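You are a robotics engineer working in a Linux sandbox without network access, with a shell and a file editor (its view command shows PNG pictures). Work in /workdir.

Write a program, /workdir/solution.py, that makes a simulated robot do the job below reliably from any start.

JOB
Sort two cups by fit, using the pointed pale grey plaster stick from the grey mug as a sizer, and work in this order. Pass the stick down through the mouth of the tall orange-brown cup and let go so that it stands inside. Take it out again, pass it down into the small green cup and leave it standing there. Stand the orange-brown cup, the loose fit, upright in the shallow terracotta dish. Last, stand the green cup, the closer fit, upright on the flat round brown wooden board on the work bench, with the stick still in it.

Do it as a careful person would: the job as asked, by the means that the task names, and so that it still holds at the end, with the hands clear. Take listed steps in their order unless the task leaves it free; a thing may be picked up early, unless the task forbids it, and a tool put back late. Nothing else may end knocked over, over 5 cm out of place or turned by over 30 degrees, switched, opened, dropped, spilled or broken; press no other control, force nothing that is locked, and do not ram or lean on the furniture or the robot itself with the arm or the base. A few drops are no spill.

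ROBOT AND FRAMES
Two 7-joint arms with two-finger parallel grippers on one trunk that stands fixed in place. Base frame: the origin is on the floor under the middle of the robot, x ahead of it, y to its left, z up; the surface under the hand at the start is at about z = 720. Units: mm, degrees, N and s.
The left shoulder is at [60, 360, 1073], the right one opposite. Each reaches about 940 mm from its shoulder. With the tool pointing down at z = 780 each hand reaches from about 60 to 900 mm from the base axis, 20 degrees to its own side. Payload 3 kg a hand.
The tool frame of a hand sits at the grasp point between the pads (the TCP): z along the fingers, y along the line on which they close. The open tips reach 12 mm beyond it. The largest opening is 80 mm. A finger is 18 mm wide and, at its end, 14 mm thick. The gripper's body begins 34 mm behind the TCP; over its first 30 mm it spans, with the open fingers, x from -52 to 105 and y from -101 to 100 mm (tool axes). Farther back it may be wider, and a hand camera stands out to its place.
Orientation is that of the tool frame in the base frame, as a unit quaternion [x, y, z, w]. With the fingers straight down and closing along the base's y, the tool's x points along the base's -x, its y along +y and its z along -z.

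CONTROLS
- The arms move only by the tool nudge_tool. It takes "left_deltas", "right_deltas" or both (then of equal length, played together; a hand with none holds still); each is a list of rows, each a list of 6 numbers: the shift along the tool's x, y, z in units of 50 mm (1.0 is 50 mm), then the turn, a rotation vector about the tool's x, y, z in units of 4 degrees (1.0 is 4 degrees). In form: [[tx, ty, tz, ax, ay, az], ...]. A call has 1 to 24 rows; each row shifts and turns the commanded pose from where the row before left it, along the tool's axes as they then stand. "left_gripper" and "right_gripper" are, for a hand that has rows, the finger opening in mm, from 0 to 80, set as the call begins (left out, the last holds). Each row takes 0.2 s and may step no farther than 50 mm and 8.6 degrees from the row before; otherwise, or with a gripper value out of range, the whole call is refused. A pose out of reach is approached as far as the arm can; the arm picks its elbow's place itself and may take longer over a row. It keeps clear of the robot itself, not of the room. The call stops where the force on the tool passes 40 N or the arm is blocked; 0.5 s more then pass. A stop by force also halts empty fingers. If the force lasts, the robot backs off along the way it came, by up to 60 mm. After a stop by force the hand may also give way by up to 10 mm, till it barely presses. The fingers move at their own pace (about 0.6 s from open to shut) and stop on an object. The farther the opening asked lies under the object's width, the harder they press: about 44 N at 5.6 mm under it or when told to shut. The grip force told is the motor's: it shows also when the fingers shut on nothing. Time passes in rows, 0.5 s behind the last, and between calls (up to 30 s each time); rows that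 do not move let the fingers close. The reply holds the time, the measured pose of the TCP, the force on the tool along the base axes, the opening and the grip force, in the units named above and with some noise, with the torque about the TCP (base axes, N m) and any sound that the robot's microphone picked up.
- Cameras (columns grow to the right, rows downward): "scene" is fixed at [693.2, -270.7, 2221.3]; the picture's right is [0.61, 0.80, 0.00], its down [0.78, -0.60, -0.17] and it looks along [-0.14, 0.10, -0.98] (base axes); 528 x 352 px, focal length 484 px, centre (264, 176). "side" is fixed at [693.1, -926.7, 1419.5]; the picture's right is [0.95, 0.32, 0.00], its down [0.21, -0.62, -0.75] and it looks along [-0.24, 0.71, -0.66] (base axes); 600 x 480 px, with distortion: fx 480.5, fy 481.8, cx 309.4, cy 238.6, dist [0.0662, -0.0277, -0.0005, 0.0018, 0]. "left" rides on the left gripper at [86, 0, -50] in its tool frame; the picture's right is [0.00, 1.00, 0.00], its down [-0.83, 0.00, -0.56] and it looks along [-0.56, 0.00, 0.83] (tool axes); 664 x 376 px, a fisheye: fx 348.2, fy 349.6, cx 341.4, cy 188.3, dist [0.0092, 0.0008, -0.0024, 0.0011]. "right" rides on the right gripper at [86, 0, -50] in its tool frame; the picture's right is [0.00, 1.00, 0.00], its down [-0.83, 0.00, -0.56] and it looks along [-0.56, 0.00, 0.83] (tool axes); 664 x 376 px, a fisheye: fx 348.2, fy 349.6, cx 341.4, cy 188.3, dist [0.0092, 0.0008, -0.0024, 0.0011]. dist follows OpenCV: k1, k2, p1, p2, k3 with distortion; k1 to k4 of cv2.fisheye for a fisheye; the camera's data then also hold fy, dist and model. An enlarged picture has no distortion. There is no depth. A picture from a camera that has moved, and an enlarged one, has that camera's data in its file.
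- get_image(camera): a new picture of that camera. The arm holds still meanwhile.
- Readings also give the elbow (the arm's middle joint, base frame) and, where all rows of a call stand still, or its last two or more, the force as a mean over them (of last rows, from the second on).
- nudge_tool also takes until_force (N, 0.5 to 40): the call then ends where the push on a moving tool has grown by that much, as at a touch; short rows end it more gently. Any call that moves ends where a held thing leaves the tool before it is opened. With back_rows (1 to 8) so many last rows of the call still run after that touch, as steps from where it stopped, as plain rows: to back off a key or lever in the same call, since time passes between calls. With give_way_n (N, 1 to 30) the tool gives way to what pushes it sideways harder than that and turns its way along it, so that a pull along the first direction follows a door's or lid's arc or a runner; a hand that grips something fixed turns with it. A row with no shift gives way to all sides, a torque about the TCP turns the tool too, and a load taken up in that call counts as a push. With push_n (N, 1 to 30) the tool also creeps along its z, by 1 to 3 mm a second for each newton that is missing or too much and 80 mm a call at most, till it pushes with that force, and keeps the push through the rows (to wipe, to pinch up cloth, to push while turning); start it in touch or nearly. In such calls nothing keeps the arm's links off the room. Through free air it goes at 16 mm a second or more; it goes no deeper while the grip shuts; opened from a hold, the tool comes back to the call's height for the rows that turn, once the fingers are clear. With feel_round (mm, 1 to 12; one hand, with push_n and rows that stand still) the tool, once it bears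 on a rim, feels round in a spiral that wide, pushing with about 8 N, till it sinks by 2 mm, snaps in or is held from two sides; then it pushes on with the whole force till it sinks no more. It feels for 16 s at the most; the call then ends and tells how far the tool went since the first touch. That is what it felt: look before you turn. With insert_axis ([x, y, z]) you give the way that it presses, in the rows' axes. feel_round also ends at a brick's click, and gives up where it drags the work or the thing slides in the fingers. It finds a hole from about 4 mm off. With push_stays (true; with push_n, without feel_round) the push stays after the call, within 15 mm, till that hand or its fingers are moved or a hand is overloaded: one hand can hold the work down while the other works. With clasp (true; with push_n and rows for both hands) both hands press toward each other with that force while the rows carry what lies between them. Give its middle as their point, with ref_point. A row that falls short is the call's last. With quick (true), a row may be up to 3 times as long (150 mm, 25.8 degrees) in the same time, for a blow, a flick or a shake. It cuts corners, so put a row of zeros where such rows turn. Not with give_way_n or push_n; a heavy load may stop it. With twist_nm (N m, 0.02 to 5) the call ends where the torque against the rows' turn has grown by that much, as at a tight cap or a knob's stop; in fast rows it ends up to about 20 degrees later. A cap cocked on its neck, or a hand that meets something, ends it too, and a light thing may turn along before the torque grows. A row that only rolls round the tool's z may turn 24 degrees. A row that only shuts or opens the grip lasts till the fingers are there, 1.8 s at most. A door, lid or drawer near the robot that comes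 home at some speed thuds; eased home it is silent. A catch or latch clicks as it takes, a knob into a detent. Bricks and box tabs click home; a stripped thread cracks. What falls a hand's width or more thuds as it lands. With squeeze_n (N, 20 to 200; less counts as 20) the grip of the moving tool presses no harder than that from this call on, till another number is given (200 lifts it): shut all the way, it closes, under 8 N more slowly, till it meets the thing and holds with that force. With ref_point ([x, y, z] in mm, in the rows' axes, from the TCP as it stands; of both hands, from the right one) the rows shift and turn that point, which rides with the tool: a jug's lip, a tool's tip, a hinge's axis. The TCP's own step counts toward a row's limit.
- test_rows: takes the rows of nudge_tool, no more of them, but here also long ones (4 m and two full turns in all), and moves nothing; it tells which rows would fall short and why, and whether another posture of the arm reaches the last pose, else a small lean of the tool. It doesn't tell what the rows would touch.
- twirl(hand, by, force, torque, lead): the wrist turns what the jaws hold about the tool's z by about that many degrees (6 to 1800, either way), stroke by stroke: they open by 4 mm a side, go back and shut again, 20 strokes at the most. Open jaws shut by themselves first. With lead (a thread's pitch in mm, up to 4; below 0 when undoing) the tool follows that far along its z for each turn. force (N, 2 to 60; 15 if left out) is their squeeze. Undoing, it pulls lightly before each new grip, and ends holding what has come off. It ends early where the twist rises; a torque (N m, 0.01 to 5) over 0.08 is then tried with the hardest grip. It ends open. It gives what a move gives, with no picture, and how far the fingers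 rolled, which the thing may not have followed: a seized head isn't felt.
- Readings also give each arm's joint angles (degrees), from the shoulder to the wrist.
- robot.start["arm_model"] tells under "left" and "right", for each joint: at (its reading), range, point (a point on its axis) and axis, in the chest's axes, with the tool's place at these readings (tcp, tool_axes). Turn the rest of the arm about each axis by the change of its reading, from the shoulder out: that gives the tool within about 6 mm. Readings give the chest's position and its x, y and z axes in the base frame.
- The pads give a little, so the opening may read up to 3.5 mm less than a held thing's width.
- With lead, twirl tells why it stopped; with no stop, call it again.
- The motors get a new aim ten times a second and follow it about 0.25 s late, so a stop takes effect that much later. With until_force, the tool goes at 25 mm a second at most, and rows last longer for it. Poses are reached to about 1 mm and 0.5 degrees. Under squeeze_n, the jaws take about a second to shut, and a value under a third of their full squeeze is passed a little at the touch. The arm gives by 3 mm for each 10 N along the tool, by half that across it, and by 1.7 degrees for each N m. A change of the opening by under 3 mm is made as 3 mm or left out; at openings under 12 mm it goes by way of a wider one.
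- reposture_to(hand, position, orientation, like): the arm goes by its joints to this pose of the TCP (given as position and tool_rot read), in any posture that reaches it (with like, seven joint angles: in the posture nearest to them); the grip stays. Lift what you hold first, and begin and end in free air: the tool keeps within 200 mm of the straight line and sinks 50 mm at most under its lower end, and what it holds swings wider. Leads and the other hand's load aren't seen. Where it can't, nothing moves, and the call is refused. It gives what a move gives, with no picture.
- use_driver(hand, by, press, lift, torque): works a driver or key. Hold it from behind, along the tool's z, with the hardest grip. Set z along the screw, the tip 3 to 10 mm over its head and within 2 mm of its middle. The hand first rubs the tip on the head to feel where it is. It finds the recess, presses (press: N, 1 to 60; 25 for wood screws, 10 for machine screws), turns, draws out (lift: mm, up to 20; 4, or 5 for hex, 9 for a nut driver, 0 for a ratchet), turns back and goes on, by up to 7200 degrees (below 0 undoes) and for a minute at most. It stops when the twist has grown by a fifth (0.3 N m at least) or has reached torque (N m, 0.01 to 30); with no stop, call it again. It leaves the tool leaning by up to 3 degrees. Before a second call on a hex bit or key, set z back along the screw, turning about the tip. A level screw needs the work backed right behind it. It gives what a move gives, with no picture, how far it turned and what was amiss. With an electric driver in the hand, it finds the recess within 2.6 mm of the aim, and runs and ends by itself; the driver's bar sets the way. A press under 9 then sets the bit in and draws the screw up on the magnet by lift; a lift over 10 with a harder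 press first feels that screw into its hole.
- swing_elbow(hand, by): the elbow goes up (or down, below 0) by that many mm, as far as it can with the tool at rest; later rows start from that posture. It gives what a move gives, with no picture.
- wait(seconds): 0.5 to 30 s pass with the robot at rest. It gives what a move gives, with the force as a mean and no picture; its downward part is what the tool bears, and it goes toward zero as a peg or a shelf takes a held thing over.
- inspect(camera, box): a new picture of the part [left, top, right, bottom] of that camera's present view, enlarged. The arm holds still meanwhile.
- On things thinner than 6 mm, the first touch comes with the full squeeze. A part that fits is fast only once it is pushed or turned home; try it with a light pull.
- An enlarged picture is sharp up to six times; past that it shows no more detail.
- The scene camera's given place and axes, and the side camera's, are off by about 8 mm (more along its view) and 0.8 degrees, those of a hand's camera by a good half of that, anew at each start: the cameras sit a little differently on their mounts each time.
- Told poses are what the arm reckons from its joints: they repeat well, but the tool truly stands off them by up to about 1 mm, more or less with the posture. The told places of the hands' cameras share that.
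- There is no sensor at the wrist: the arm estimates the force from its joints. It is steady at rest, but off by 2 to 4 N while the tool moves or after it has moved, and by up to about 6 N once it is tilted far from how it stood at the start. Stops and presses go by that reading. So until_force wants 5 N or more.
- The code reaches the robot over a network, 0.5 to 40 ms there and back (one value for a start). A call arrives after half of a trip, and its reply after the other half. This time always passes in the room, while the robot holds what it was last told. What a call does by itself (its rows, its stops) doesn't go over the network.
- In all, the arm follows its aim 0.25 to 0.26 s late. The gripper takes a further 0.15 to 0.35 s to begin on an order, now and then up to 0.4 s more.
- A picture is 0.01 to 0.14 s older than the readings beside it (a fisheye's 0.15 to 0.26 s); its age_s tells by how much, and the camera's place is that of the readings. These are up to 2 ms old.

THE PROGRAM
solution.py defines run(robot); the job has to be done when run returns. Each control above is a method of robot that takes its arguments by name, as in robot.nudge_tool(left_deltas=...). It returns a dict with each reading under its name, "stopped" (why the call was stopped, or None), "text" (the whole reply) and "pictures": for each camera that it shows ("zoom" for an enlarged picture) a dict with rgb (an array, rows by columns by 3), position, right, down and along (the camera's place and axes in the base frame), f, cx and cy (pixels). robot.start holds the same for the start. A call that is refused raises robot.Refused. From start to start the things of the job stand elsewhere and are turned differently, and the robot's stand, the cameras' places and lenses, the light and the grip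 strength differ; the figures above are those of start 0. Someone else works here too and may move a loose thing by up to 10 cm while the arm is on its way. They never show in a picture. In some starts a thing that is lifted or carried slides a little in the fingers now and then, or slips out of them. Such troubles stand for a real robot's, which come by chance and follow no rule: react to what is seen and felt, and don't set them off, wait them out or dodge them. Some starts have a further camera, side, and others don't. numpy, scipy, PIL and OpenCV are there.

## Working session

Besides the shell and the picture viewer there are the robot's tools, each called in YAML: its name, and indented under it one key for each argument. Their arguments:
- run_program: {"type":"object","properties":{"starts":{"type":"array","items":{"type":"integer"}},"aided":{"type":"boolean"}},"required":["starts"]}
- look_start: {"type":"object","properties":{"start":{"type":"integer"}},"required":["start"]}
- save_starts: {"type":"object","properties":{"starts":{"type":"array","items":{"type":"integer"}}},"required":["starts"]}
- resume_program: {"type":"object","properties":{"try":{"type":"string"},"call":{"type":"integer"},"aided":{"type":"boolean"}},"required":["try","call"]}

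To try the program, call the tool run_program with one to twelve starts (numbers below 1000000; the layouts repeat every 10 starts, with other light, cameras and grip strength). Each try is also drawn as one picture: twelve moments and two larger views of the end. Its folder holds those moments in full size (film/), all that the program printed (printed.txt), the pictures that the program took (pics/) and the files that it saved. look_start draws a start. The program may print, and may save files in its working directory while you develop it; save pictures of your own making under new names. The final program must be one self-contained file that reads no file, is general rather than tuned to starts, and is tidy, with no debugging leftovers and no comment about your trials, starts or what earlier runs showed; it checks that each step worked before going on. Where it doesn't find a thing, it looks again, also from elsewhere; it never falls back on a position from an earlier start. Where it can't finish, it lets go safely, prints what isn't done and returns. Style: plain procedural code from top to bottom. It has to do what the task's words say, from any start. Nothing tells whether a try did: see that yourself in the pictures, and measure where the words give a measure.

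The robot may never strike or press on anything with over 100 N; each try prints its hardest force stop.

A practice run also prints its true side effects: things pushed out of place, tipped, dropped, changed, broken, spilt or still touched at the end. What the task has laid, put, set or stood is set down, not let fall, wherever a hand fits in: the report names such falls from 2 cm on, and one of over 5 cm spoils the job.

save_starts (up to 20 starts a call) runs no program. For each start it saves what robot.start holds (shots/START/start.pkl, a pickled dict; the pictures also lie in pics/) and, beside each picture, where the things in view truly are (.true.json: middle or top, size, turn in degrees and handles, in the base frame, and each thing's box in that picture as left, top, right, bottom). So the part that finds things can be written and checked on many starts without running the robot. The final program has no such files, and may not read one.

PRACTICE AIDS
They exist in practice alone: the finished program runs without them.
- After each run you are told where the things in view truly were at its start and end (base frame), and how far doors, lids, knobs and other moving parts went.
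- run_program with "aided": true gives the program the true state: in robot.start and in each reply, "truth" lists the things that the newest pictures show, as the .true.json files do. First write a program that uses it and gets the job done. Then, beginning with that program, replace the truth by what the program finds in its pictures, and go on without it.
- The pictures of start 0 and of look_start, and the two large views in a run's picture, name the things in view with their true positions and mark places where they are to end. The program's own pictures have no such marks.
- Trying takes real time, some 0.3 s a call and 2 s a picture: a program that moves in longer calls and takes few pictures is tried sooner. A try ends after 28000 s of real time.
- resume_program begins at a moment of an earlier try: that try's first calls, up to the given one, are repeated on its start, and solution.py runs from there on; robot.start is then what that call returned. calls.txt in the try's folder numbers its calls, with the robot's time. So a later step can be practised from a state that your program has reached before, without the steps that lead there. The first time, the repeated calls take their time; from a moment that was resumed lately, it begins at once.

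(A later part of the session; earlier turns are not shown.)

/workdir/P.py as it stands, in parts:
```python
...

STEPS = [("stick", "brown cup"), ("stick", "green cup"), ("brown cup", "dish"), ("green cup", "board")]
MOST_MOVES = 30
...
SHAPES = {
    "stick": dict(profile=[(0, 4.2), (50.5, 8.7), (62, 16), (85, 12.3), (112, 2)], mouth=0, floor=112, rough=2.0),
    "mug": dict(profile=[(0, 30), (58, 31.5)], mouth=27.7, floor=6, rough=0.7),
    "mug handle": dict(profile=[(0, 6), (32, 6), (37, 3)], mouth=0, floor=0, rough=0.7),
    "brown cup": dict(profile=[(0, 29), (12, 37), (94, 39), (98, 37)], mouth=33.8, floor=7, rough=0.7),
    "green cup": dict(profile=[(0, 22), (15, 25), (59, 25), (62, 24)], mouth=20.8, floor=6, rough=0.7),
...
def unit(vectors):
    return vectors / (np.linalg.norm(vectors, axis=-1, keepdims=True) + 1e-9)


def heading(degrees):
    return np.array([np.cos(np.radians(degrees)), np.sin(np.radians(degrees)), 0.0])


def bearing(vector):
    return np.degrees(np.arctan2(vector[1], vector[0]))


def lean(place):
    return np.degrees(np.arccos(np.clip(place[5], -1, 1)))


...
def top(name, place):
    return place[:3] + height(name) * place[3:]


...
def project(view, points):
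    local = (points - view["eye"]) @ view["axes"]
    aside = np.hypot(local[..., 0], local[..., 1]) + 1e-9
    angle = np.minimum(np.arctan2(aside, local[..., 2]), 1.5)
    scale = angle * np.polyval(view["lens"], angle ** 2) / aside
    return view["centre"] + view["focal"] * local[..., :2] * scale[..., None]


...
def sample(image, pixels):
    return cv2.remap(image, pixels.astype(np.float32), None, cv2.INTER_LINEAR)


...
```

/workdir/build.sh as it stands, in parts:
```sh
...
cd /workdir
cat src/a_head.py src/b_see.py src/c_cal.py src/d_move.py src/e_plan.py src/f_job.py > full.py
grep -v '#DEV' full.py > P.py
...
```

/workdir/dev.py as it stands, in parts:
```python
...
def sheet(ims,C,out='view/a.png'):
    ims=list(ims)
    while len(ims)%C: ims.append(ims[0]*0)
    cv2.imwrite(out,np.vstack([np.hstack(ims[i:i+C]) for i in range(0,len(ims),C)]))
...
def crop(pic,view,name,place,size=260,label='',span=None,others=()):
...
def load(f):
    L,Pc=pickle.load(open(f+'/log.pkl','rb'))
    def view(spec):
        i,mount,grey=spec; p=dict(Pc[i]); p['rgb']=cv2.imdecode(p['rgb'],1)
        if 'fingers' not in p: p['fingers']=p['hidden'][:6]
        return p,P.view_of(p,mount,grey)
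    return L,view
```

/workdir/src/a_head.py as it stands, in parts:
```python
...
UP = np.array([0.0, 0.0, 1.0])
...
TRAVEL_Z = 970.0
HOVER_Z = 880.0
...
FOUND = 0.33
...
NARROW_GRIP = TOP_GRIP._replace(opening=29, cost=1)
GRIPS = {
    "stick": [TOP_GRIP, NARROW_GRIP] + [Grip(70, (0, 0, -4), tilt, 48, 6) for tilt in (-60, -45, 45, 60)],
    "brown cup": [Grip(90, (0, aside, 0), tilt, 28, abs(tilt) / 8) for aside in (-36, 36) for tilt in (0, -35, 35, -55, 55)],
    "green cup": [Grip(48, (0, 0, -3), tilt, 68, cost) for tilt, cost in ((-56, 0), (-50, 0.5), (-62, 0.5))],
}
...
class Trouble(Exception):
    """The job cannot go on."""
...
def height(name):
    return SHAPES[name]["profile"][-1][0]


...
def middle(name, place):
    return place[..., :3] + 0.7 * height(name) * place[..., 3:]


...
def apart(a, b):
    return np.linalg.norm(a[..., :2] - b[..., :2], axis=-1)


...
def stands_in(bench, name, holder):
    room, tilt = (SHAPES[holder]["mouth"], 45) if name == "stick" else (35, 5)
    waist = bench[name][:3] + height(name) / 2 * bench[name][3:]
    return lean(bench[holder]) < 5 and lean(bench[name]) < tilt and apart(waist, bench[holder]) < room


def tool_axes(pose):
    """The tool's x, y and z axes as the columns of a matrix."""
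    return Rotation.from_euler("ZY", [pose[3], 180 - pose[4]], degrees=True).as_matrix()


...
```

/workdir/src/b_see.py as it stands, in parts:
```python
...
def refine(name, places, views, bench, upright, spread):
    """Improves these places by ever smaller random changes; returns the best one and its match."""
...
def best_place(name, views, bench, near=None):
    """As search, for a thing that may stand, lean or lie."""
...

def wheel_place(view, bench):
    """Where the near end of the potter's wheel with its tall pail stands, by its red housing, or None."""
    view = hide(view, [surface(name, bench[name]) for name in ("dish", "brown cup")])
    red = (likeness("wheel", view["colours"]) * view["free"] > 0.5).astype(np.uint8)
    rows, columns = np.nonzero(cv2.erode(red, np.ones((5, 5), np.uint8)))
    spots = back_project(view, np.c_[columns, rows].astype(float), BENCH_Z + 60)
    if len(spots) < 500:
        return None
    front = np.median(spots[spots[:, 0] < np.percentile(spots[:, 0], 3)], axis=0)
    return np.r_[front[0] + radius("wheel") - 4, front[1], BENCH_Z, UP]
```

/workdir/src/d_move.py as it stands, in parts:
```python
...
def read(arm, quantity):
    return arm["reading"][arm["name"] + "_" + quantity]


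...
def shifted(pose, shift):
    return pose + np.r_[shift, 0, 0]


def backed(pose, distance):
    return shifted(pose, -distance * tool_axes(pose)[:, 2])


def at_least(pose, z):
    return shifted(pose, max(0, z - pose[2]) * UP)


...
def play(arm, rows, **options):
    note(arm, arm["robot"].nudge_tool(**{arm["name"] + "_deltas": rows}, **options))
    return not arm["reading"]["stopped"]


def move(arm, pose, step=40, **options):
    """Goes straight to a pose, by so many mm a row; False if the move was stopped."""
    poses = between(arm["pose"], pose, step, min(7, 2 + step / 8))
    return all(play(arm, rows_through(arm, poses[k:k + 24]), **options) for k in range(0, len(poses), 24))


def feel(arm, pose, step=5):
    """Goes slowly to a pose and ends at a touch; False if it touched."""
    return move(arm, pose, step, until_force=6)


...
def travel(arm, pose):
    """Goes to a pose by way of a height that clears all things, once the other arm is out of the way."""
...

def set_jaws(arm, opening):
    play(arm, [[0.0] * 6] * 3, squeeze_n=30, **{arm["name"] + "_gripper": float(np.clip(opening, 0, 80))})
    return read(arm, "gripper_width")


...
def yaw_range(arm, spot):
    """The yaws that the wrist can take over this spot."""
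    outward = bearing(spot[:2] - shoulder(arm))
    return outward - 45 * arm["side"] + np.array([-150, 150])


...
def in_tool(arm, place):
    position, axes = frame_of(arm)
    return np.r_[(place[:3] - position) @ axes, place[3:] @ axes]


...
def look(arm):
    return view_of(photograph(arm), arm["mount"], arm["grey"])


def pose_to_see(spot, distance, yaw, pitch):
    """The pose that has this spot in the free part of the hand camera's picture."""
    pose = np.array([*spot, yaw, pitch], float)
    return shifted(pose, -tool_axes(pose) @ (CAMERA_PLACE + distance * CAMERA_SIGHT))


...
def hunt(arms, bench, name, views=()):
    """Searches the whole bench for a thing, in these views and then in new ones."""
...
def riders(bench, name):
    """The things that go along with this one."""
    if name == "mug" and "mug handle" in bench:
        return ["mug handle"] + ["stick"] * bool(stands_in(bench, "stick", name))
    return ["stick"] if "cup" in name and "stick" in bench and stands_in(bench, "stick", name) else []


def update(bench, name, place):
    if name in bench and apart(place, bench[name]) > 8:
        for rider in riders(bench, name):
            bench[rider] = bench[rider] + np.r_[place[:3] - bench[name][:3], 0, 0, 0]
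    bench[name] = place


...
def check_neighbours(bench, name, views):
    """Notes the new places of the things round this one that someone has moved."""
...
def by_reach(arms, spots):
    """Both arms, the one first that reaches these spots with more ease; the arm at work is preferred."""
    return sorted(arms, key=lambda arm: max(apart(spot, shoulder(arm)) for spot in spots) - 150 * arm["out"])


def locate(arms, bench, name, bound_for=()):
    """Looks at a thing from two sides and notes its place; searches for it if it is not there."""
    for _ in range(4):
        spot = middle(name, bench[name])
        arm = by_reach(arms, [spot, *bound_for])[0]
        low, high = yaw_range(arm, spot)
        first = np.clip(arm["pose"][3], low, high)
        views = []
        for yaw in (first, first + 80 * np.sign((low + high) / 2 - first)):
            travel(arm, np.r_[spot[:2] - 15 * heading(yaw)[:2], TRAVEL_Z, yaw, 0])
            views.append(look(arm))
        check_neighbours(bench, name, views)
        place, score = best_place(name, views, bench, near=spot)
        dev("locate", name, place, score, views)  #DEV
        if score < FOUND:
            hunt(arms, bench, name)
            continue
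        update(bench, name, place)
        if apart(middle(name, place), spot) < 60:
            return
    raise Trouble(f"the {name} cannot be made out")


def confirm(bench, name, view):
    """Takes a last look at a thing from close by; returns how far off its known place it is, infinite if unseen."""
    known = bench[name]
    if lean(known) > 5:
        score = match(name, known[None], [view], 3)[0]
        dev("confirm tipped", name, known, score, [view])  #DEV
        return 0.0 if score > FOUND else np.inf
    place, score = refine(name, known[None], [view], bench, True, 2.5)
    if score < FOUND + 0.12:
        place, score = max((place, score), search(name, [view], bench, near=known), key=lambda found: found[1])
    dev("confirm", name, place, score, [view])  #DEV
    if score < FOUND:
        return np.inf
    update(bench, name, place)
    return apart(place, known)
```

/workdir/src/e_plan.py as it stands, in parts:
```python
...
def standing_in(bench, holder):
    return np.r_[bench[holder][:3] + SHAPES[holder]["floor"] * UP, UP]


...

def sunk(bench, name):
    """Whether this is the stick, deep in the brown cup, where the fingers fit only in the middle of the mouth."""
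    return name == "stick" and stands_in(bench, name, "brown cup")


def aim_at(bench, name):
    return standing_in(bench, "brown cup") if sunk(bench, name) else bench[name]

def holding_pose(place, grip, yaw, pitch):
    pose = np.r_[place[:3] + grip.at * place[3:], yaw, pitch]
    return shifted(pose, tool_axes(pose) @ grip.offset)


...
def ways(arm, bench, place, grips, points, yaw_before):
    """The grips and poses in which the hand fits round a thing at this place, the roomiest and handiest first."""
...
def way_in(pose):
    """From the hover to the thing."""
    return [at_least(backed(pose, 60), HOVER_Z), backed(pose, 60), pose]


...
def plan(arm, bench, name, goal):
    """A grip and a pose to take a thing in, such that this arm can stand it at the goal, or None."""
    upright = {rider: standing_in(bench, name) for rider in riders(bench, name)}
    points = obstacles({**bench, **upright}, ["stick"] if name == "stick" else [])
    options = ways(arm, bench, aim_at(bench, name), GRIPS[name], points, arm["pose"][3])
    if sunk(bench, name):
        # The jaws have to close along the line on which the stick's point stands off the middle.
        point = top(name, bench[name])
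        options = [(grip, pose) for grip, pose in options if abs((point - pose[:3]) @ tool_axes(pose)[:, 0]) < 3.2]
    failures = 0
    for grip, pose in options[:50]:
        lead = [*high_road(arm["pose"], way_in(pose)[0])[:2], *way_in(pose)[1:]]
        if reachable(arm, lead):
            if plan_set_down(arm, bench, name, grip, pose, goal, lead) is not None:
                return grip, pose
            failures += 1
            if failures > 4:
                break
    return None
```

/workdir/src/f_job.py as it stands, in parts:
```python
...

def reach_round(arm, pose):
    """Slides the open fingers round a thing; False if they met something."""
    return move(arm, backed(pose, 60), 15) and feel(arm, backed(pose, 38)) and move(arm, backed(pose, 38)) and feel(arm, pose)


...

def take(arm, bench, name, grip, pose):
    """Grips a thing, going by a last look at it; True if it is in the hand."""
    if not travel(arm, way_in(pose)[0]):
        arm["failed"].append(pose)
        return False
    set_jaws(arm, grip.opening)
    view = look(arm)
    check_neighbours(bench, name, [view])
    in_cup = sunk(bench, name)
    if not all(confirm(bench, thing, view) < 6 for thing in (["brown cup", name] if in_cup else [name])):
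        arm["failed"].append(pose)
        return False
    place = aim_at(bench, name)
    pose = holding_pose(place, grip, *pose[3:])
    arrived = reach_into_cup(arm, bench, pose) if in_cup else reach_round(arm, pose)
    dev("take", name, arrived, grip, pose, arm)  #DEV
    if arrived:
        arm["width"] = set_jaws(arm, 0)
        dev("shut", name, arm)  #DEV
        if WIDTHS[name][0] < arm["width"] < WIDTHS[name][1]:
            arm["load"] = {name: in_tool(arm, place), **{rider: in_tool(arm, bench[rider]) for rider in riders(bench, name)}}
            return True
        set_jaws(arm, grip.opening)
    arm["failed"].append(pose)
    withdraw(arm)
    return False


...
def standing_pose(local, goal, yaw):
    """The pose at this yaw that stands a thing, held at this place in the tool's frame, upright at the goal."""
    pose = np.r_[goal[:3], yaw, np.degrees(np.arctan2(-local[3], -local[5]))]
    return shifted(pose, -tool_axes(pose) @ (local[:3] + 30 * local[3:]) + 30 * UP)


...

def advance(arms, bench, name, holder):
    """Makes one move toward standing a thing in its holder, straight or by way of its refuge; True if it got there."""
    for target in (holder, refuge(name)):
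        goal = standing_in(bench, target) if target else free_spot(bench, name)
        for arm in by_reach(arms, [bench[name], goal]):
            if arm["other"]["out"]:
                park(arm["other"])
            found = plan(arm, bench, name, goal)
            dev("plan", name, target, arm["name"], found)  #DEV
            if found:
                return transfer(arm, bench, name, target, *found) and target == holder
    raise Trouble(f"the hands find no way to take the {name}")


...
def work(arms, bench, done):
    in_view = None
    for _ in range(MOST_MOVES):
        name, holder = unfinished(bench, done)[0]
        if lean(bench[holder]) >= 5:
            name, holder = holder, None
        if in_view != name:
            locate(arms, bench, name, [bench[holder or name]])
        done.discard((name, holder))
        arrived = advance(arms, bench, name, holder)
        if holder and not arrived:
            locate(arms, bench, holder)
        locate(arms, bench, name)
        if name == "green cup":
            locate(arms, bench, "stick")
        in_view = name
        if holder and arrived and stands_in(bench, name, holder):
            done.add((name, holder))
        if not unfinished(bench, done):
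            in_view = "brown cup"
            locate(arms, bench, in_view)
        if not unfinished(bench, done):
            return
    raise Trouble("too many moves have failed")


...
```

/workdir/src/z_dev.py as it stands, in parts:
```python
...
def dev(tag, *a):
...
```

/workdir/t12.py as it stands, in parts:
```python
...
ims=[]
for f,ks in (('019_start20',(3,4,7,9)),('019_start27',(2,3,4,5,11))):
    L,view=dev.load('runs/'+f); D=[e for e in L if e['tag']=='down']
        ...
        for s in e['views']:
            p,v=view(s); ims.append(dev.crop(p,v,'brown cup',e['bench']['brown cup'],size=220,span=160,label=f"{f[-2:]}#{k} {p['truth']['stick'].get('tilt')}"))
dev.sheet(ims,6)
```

View /workdir/view/a.png

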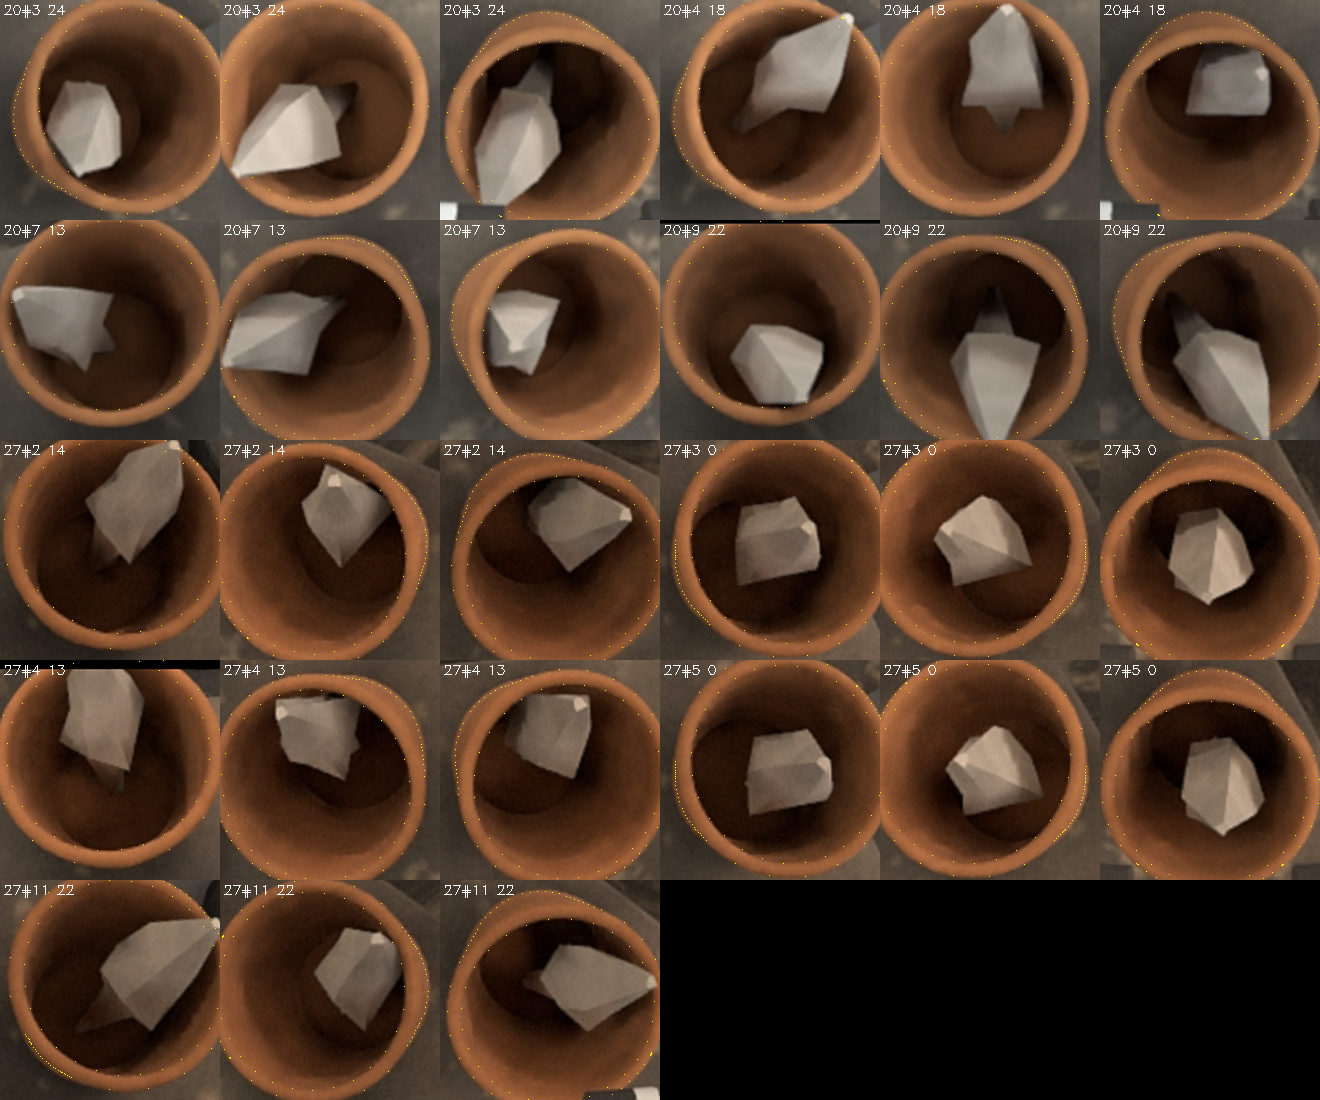

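```bash
cd /workdir; cat > t13.py <<'E'
import dev,P,numpy as np,cv2,time
from P import *
def sunk_place(views,cup):
    rim=top('brown cup',cup); h=np.linspace(1,111,23); r=np.interp(h,*np.array(SHAPES['stick']['profile']).T)
    ring=np.mgrid[-36:37:1.5,-36:37:1.5].reshape(2,-1).T; ring=ring[np.hypot(*ring.T)<36]
    spots=rim+np.c_[ring,np.zeros(len(ring))]
    greys=[];rays=[];eyes=[]
    for v in views:
        px=project(v,spots)[None]; c=sample(v['colours'],px)[0]; ok=sample(v['free'],px)[0]>0.9
        red=c[:,1]-1.5*c[:,2]
        # the cup's own redness at each brightness
        level=np.polyfit(c[red>np.median(red)-0.25,0],red[red>np.median(red)-0.25],1)
        g=np.clip((0.85-red/np.polyval(level,c[:,0]))/0.4,0,1)
        greys.append(g[ok]); rays.append(unit(spots-v['eye'])[ok]); eyes.append(np.repeat(v['eye'][None],ok.sum(),0))
        dbg.append((ring,g))
    grey=np.concatenate(greys); ray=np.vstack(rays); eye=np.vstack(eyes)
    def place_of(q):
        ax=unit(np.r_[q[2:]-q[:2],np.sqrt(max(1,112**2-((q[2:]-q[:2])**2).sum()))])
        return np.r_[cup[:2]+q[:2],cup[2]+7+4.2*np.hypot(*ax[:2]),ax]
    def resid(q,soft,step=1):
        p=place_of(q); e,d=eye[::step],ray[::step]
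        along=d@p[3:]; base=e-p[:3]; t=(h[:,None]-base@p[3:])/along
        off=base+t[...,None]*d-h[:,None,None]*p[3:]
        depth=(r[:,None]-np.linalg.norm(off,axis=-1)).max(0)
        return np.clip(.5+depth/soft,0,1)-grey[::step]
    starts=[np.r_[0,0,0,0.]]+[np.r_[-5*heading(b)[:2],28*heading(b)[:2]] for b in range(0,360,30)]
    q=min(starts,key=lambda q:(resid(q,8,3)**2).sum())
    q=least_squares(resid,q,args=(8,3),diff_step=None).x
    f=least_squares(resid,q,args=(3,))
    return place_of(f.x),1-(f.fun**2).sum()/(grey**2).sum()
ims=[]
for f in ('019_start20','019_start27'):
    L,view=dev.load('runs/'+f); D=[e for e in L if e['tag']=='down']
    for k,e in enumerate(D):
        pv=[view(s) for s in e['views']]; cup=e['bench']['brown cup']; T=pv[-1][0]['truth']['stick']; dbg=[]; t0=time.time()
        pl,sc=sunk_place([v for p,v in pv],cup)
        print(f[-2:],k,'tilt',T.get('tilt'),'est %.1f @%.0f'%(lean(pl),bearing(pl[3:])),'mid err',(pl[:3]+56*pl[3:]-T['centre']).round(1),'foot',(pl[:2]-cup[:2]).round(1),'sc %.2f %.1fs'%(sc,time.time()-t0))
        if T.get('tilt')>5 and len(ims)<36:
          for (p,v),(ring,g) in zip(pv,dbg):
            im=dev.crop(p,v,'brown cup',cup,size=220,span=160,label=f"{f[-2:]}#{k}",others=[('stick',pl+[0,0,0,0,0,0])])
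            for q,gg in zip(ring,g): im[int(q[1]/1.5+25+170-1),int(q[0]/1.5+25)]=255*gg
            ims.append(im)
dev.sheet(ims,6)
E
python t13.py
```

```text
20 0 tilt 0 est 2.3 @58 mid err [0.  0.4 0.1] foot [-2.4 -3.7] sc 0.90 0.6s
20 1 tilt 0 est 1.9 @90 mid err [-0.6  0.6  0.1] foot [-1.2 -4.2] sc 0.89 0.5s
20 2 tilt 0 est 3.3 @-19 mid err [-0.5  1.   0.1] foot [ -9. -13.] sc 0.90 0.6s
20 3 tilt 24 est 22.9 @30 mid err [-0.7  1.3  0.2] foot [ -8.3 -12.9] sc 0.90 0.5s
20 4 tilt 18 est 16.9 @-149 mid err [-1.2  1.6  0.8] foot [2.9 1.8] sc 0.90 0.3s
20 5 tilt 22 est 20.6 @-159 mid err [-1.6  1.5  0.9] foot [7.5 3.9] sc 0.89 0.4s
20 6 tilt 0 est 1.8 @106 mid err [-1.   0.4  0.1] foot [-0.9  0.2] sc 0.90 0.3s
20 7 tilt 13 est 13.5 @-99 mid err [1.  1.  0.4] foot [-4.1 -0.8] sc 0.90 0.2s
20 8 tilt 0 est 2.0 @102 mid err [-0.4  0.1  0.1] foot [-2.5 -4.3] sc 0.90 0.2s
20 9 tilt 22 est 20.7 @15 mid err [0.3 1.7 0.9] foot [-8. -5.] sc 0.89 0.5s
20 10 tilt 0 est 2.0 @110 mid err [0.1 0.5 0.1] foot [-0.1 -0.8] sc 0.89 0.7s
20 11 tilt 0 est 2.6 @75 mid err [-0.8 -0.3  0.1] foot [6.8 4.8] sc 0.90 0.5s
20 12 tilt 22 est 20.6 @-104 mid err [-0.8  0.1  0.9] foot [8.  6.8] sc 0.89 0.5s
27 0 tilt 0 est 1.9 @-9 mid err [-0.4  0.1  0.1] foot [-1.9 -0.2] sc 0.89 0.4s
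27 1 tilt 0 est 1.7 @50 mid err [-1.1 -0.2  0.1] foot [10.2  1.9] sc 0.89 0.5s
27 2 tilt 14 est 12.3 @161 mid err [-0.3 -0.3  0.6] foot [-3.6 -3.6] sc 0.89 0.4s
27 3 tilt 0 est 2.1 @96 mid err [ 0.  -0.3  0.1] foot [-0.4 -4.9] sc 0.88 0.5s
27 4 tilt 13 est 12.3 @-172 mid err [-0.1  0.6  0.6] foot [-3.1  1.8] sc 0.90 0.5s
27 5 tilt 0 est 1.8 @58 mid err [-0.4 -0.5  0.1] foot [-4.   1.5] sc 0.88 0.5s
27 6 tilt 16 est 16.4 @-88 mid err [ 0.2  0.3 -0.1] foot [4. 3.] sc 0.91 0.5s
27 7 tilt 0 est 1.7 @-5 mid err [-1.2  0.3  0.1] foot [1.8 3.2] sc 0.88 0.5s
27 8 tilt 16 est 15.6 @-58 mid err [-0.5 -0.1  0.1] foot [3.1 4.5] sc 0.90 0.3s
27 9 tilt 0 est 1.9 @28 mid err [-0.8  0.4  0.1] foot [4.7 1. ] sc 0.86 0.6s
27 10 tilt 15 est 15.8 @106 mid err [-0.3 -0.6  0. ] foot [ 5.9 -0.9] sc 0.90 0.4s
27 11 tilt 22 est 20.5 @165 mid err [ 0.2 -0.  -0.1] foot [10.1  2.1] sc 0.87 0.7s
27 12 tilt 0 est 1.9 @109 mid err [-0.   0.1  0.1] foot [ 0.5 -3.6] sc 0.86 0.8s
```

View /workdir/view/a.png

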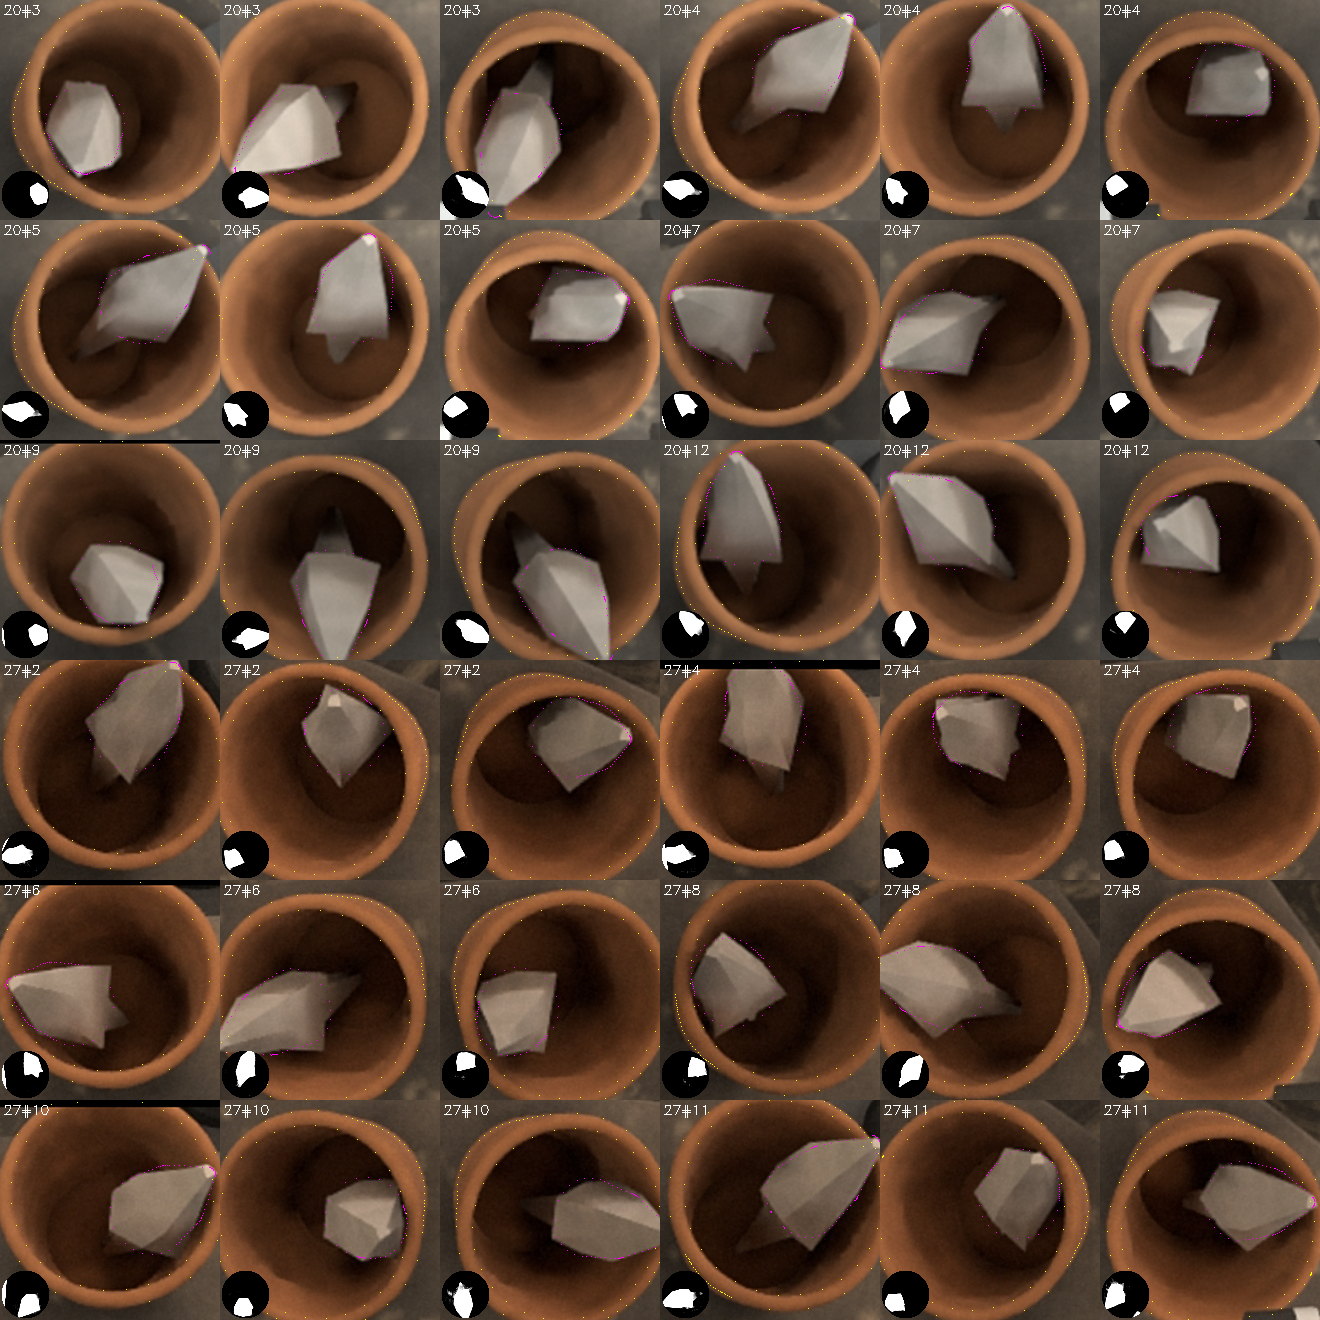

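```bash
cd /workdir; python - <<'E'
def sub(f, a, b):
    s=open(f).read(); assert s.count(a)==1,(f,a,s.count(a)); open(f,'w').write(s.replace(a,b))
B='src/b_see.py'
sub(B,'''def wheel_place(view, bench):''','''def greys_in_cup(view, cup):
    """Rows of (eye, ray, how grey) for the rays that pass through the brown cup's mouth."""
    grid = np.mgrid[-36:37:1.5, -36:37:1.5, 0:1].reshape(3, -1).T
    spots = top("brown cup", cup) + grid[np.linalg.norm(grid, axis=1) < 36]
    pixels = project(view, spots)[None]
    brightness, red_blue, green_red = sample(view["colours"], pixels)[0].T
    redness = red_blue - 1.5 * green_red
    wall = redness > np.median(redness) - 0.25
    wall_redness = np.maximum(0.3, np.polyval(np.polyfit(brightness[wall], redness[wall], 1), brightness))
    rows = np.c_[np.tile(view["eye"], (len(spots), 1)), unit(spots - view["eye"]), np.clip(2.1 - 2.5 * redness / wall_redness, 0, 1)]
    return rows[sample(view["free"], pixels)[0] > 0.9]


def place_in_cup(views, cup):
    """The stick's place in the brown cup by the grey that shows in its mouth, and the share of that grey it explains."""
    rows = np.vstack([greys_in_cup(view, cup) for view in views])
    heights = np.linspace(1, height("stick") - 1, 23)[:, None]
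    radii = np.interp(heights, *np.array(SHAPES["stick"]["profile"]).T)

    def place_of(ends):
        slant = (ends[2:] - ends[:2]) / height("stick")
        return np.r_[cup[:2] + ends[:2], cup[2] + SHAPES["brown cup"]["floor"] + 4 * np.hypot(*slant),
                     slant, np.sqrt(max(0.1, 1 - slant @ slant))]

    def misfit(ends, softness, rows):
        foot, axis = np.split(place_of(ends), 2)
        eyes, rays = rows[:, :3] - foot, rows[:, 3:6]
        crossings = eyes + ((heights - eyes @ axis) / (rays @ axis))[..., None] * rays
        depth = (radii - np.linalg.norm(crossings - heights[..., None] * axis, axis=-1)).max(0)
        return np.clip(0.5 + depth / softness, 0, 1) - rows[:, 6]

    starts = [np.zeros(4)] + [np.r_[-5 * heading(b)[:2], 28 * heading(b)[:2]] for b in range(0, 360, 30)]
    ends = min(starts, key=lambda start: (misfit(start, 8, rows[::3]) ** 2).sum())
    ends = least_squares(misfit, ends + 1, args=(8, rows[::3])).x
    fit = least_squares(misfit, ends, args=(3, rows))
    place = place_of(fit.x)
    if lean(place) < 6:
        place = np.r_[place[:2] + 65 * place[3:5], cup[2] + SHAPES["brown cup"]["floor"], UP]
    return place, 1 - ((fit.fun ** 2).sum() + 100) / ((rows[:, 6] ** 2).sum() + 100)


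def wheel_place(view, bench):''')
D='src/d_move.py'
s=open(D).read()
i=s.index('def locate('); j=s.index('def confirm(')
s=s[:i]+'''def peer_into_cup(arm, bench):
    """Looks straight down into the brown cup from three places; True if the stick is in it."""
    yaw = np.clip(arm["pose"][3], *(yaw_range(arm, bench["brown cup"]) + [90, -90]))
    poses = [pose_to_see(bench["brown cup"][:3] + 55 * heading(yaw + turn), 275, yaw, -22) for turn in (180, 60, -60)]
    travel(arm, poses[0])
    views = []
    for pose in poses:
        move(arm, pose)
        views.append(look(arm))
    cup, score = refine("brown cup", bench["brown cup"][None], views, bench, True, 6)
    if score < FOUND:
        return False
    bench["brown cup"] = cup
    place, score = place_in_cup(views, cup)
    dev("peer", "stick", place, score, views)  #DEV
    if score > 0.6:
        bench["stick"] = place
    return score > 0.6


def locate(arms, bench, name, bound_for=()):
    """Looks at a thing from two sides and notes its place; searches for it if it is not there."""
    for _ in range(4):
        spot = middle(name, bench[name])
        arm = by_reach(arms, [spot, *bound_for])[0]
        if name == "stick" and apart(spot, bench["brown cup"]) < 50 and peer_into_cup(arm, bench):
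            return
        low, high = yaw_range(arm, spot)
        first = np.clip(arm["pose"][3], low, high)
        views = []
        for yaw in (first, first + 80 * np.sign((low + high) / 2 - first)):
            travel(arm, np.r_[spot[:2] - 15 * heading(yaw)[:2], TRAVEL_Z, yaw, 0])
            views.append(look(arm))
        check_neighbours(bench, name, views)
        place, score = best_place(name, views, bench, near=spot)
        dev("locate", name, place, score, views)  #DEV
        if score < FOUND:
            hunt(arms, bench, name)
            continue
        update(bench, name, place)
        if apart(middle(name, place), spot) < 60 and not sunk(bench, name):
            return
    raise Trouble(f"the {name} cannot be made out")


'''+s[j:]
open(D,'w').write(s)
sub(D,'''def set_jaws(arm, opening):
    play(arm, [[0.0] * 6] * 3, squeeze_n=30,''','''def set_jaws(arm, opening, squeeze=30):
    play(arm, [[0.0] * 6] * 3, squeeze_n=squeeze,''')
Ep='src/e_plan.py'
s=open(Ep).read()
i=s.index('def sunk('); j=s.index('def holding_pose(')
s=s[:i]+s[j:]
i=s.index('    options = ways(arm, bench, aim_at'); j=s.index('    failures = 0')
s=s[:i]+'''    if sunk(bench, name):
        # In the cup's mouth the open fingers have play only across the line on which they close.
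        options = [(grip, pose) for grip, pose in ways(arm, bench, standing_in(bench, "brown cup"), [NARROW_GRIP], points, arm["pose"][3])
                   if abs((bench[name][:3] - pose[:3]) @ tool_axes(pose)[:, 1]) < 1.2]
    else:
        options = ways(arm, bench, bench[name], GRIPS[name], points, arm["pose"][3])
'''+s[j:]
open(Ep,'w').write(s)
sub('src/a_head.py','''def tool_axes(pose):''','''def sunk(bench, name):
    """Whether this is the stick, deep in the brown cup, where the fingers fit only in the middle of the mouth."""
    return name == "stick" and stands_in(bench, name, "brown cup")


def tool_axes(pose):''')
F='src/f_job.py'
s=open(F).read()
i=s.index('def reach_round('); j=s.index('    dev("take"')
s=s[:i]+'''def take(arm, bench, name, grip, pose):
    """Grips a thing, going by a last look at it; True if it is in the hand."""
    arm["failed"].append(pose)
    if not travel(arm, way_in(pose)[0]):
        return False
    set_jaws(arm, grip.opening)
    view = look(arm)
    check_neighbours(bench, name, [view])
    if confirm(bench, "brown cup" if sunk(bench, name) else name, view) > 6:
        return False
    pose = holding_pose(bench[name], grip, *pose[3:])
    if sunk(bench, name):
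        centred = holding_pose(standing_in(bench, "brown cup"), grip, *pose[3:])
        pose = shifted(centred, tool_axes(pose) @ np.clip((pose - centred)[:3] @ tool_axes(pose), [-2.5, -0.6, 0], [2.5, 0.6, 0]))
    arrived = move(arm, backed(pose, 60), 15) and feel(arm, backed(pose, 38)) and move(arm, backed(pose, 38)) and feel(arm, pose)
'''+s[j:]
open(F,'w').write(s)
sub(F,'''            arm["load"] = {name: in_tool(arm, place), **{rider: in_tool(arm, bench[rider]) for rider in riders(bench, name)}}
            return True
        set_jaws(arm, grip.opening)
    arm["failed"].append(pose)
''','''            arm["load"] = {thing: in_tool(arm, bench[thing]) for thing in (name, *riders(bench, name))}
            arm["failed"].pop()
            return True
        set_jaws(arm, grip.opening)
''')
sub(F,'''def advance(arms, bench, name, holder):
    """Makes one move toward standing a thing in its holder, straight or by way of its refuge; True if it got there."""
''','''def centre_stick(arms, bench):
    """Pinches the point of a stick that leans or stands aside in the brown cup, and stands it up in the middle."""
    stick, goal = bench["stick"], standing_in(bench, "brown cup")
    arm = by_reach(arms, [goal])[0]
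    rim = top("brown cup", bench["brown cup"])[2]
    point = stick[:3] + min((rim + 5 - stick[2]) / stick[5], height("stick") - 3) * stick[3:]
    outward = unit((point - goal[:3]) * [1, 1, 0] if lean(stick) < 5 else stick[3:] * [1, 1, 0])
    yaw = min(bearing(outward) + 180 * np.arange(-2, 3), key=lambda yaw: abs(yaw - yaw_range(arm, goal).mean()))
    pose = np.r_[point[:2], rim + 13.5, yaw, 0]
    travel(arm, backed(pose, 45))
    set_jaws(arm, 32)
    if confirm(bench, "brown cup", look(arm)) < 4 and feel(arm, pose):
        dev("pinch", lean(stick), arm)  #DEV
        if set_jaws(arm, 0, squeeze=20) > 7:
            upright = standing_pose(in_tool(arm, stick), goal, yaw)
            move(arm, shifted(pose, 2 * UP))
            move(arm, shifted(upright, 2.5 * UP), 2.5)
            feel(arm, shifted(upright, -1.5 * UP), 1)
            dev("righted", arm)  #DEV
            set_jaws(arm, read(arm, "gripper_width") + 4)
            set_jaws(arm, 32)
        else:
            # Too little of the point shows over the rim: the shut fingers push it across, which levers the foot inward.
            move(arm, backed(pose, 25), 10)
            move(arm, shifted(backed(pose, 25), 22 * outward))
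            if feel(arm, shifted(pose, 22 * outward)):
                feel(arm, np.r_[goal[:2] - 8 * outward[:2], pose[2:]], 3)
            dev("pushed", arm)  #DEV
    move(arm, at_least(arm["pose"], HOVER_Z), 10)


def advance(arms, bench, name, holder):
    """Makes one move toward standing a thing in its holder, straight or by way of its refuge; True if it got there."""
    if sunk(bench, name) and (lean(bench[name]) > 5 or apart(bench[name], bench["brown cup"]) > 5):
        centre_stick(arms, bench)
        return False
''')
sub(F,'''        if holder and not arrived:
            locate(arms, bench, holder)
''','''        if holder in arms[0]["doubts"]: pass
''') if False else None
E
grep -n "if holder and not arrived" -A2 src/f_job.py
```

```text
202:        if holder and not arrived:
203-            locate(arms, bench, holder)
204-        locate(arms, bench, name)
```

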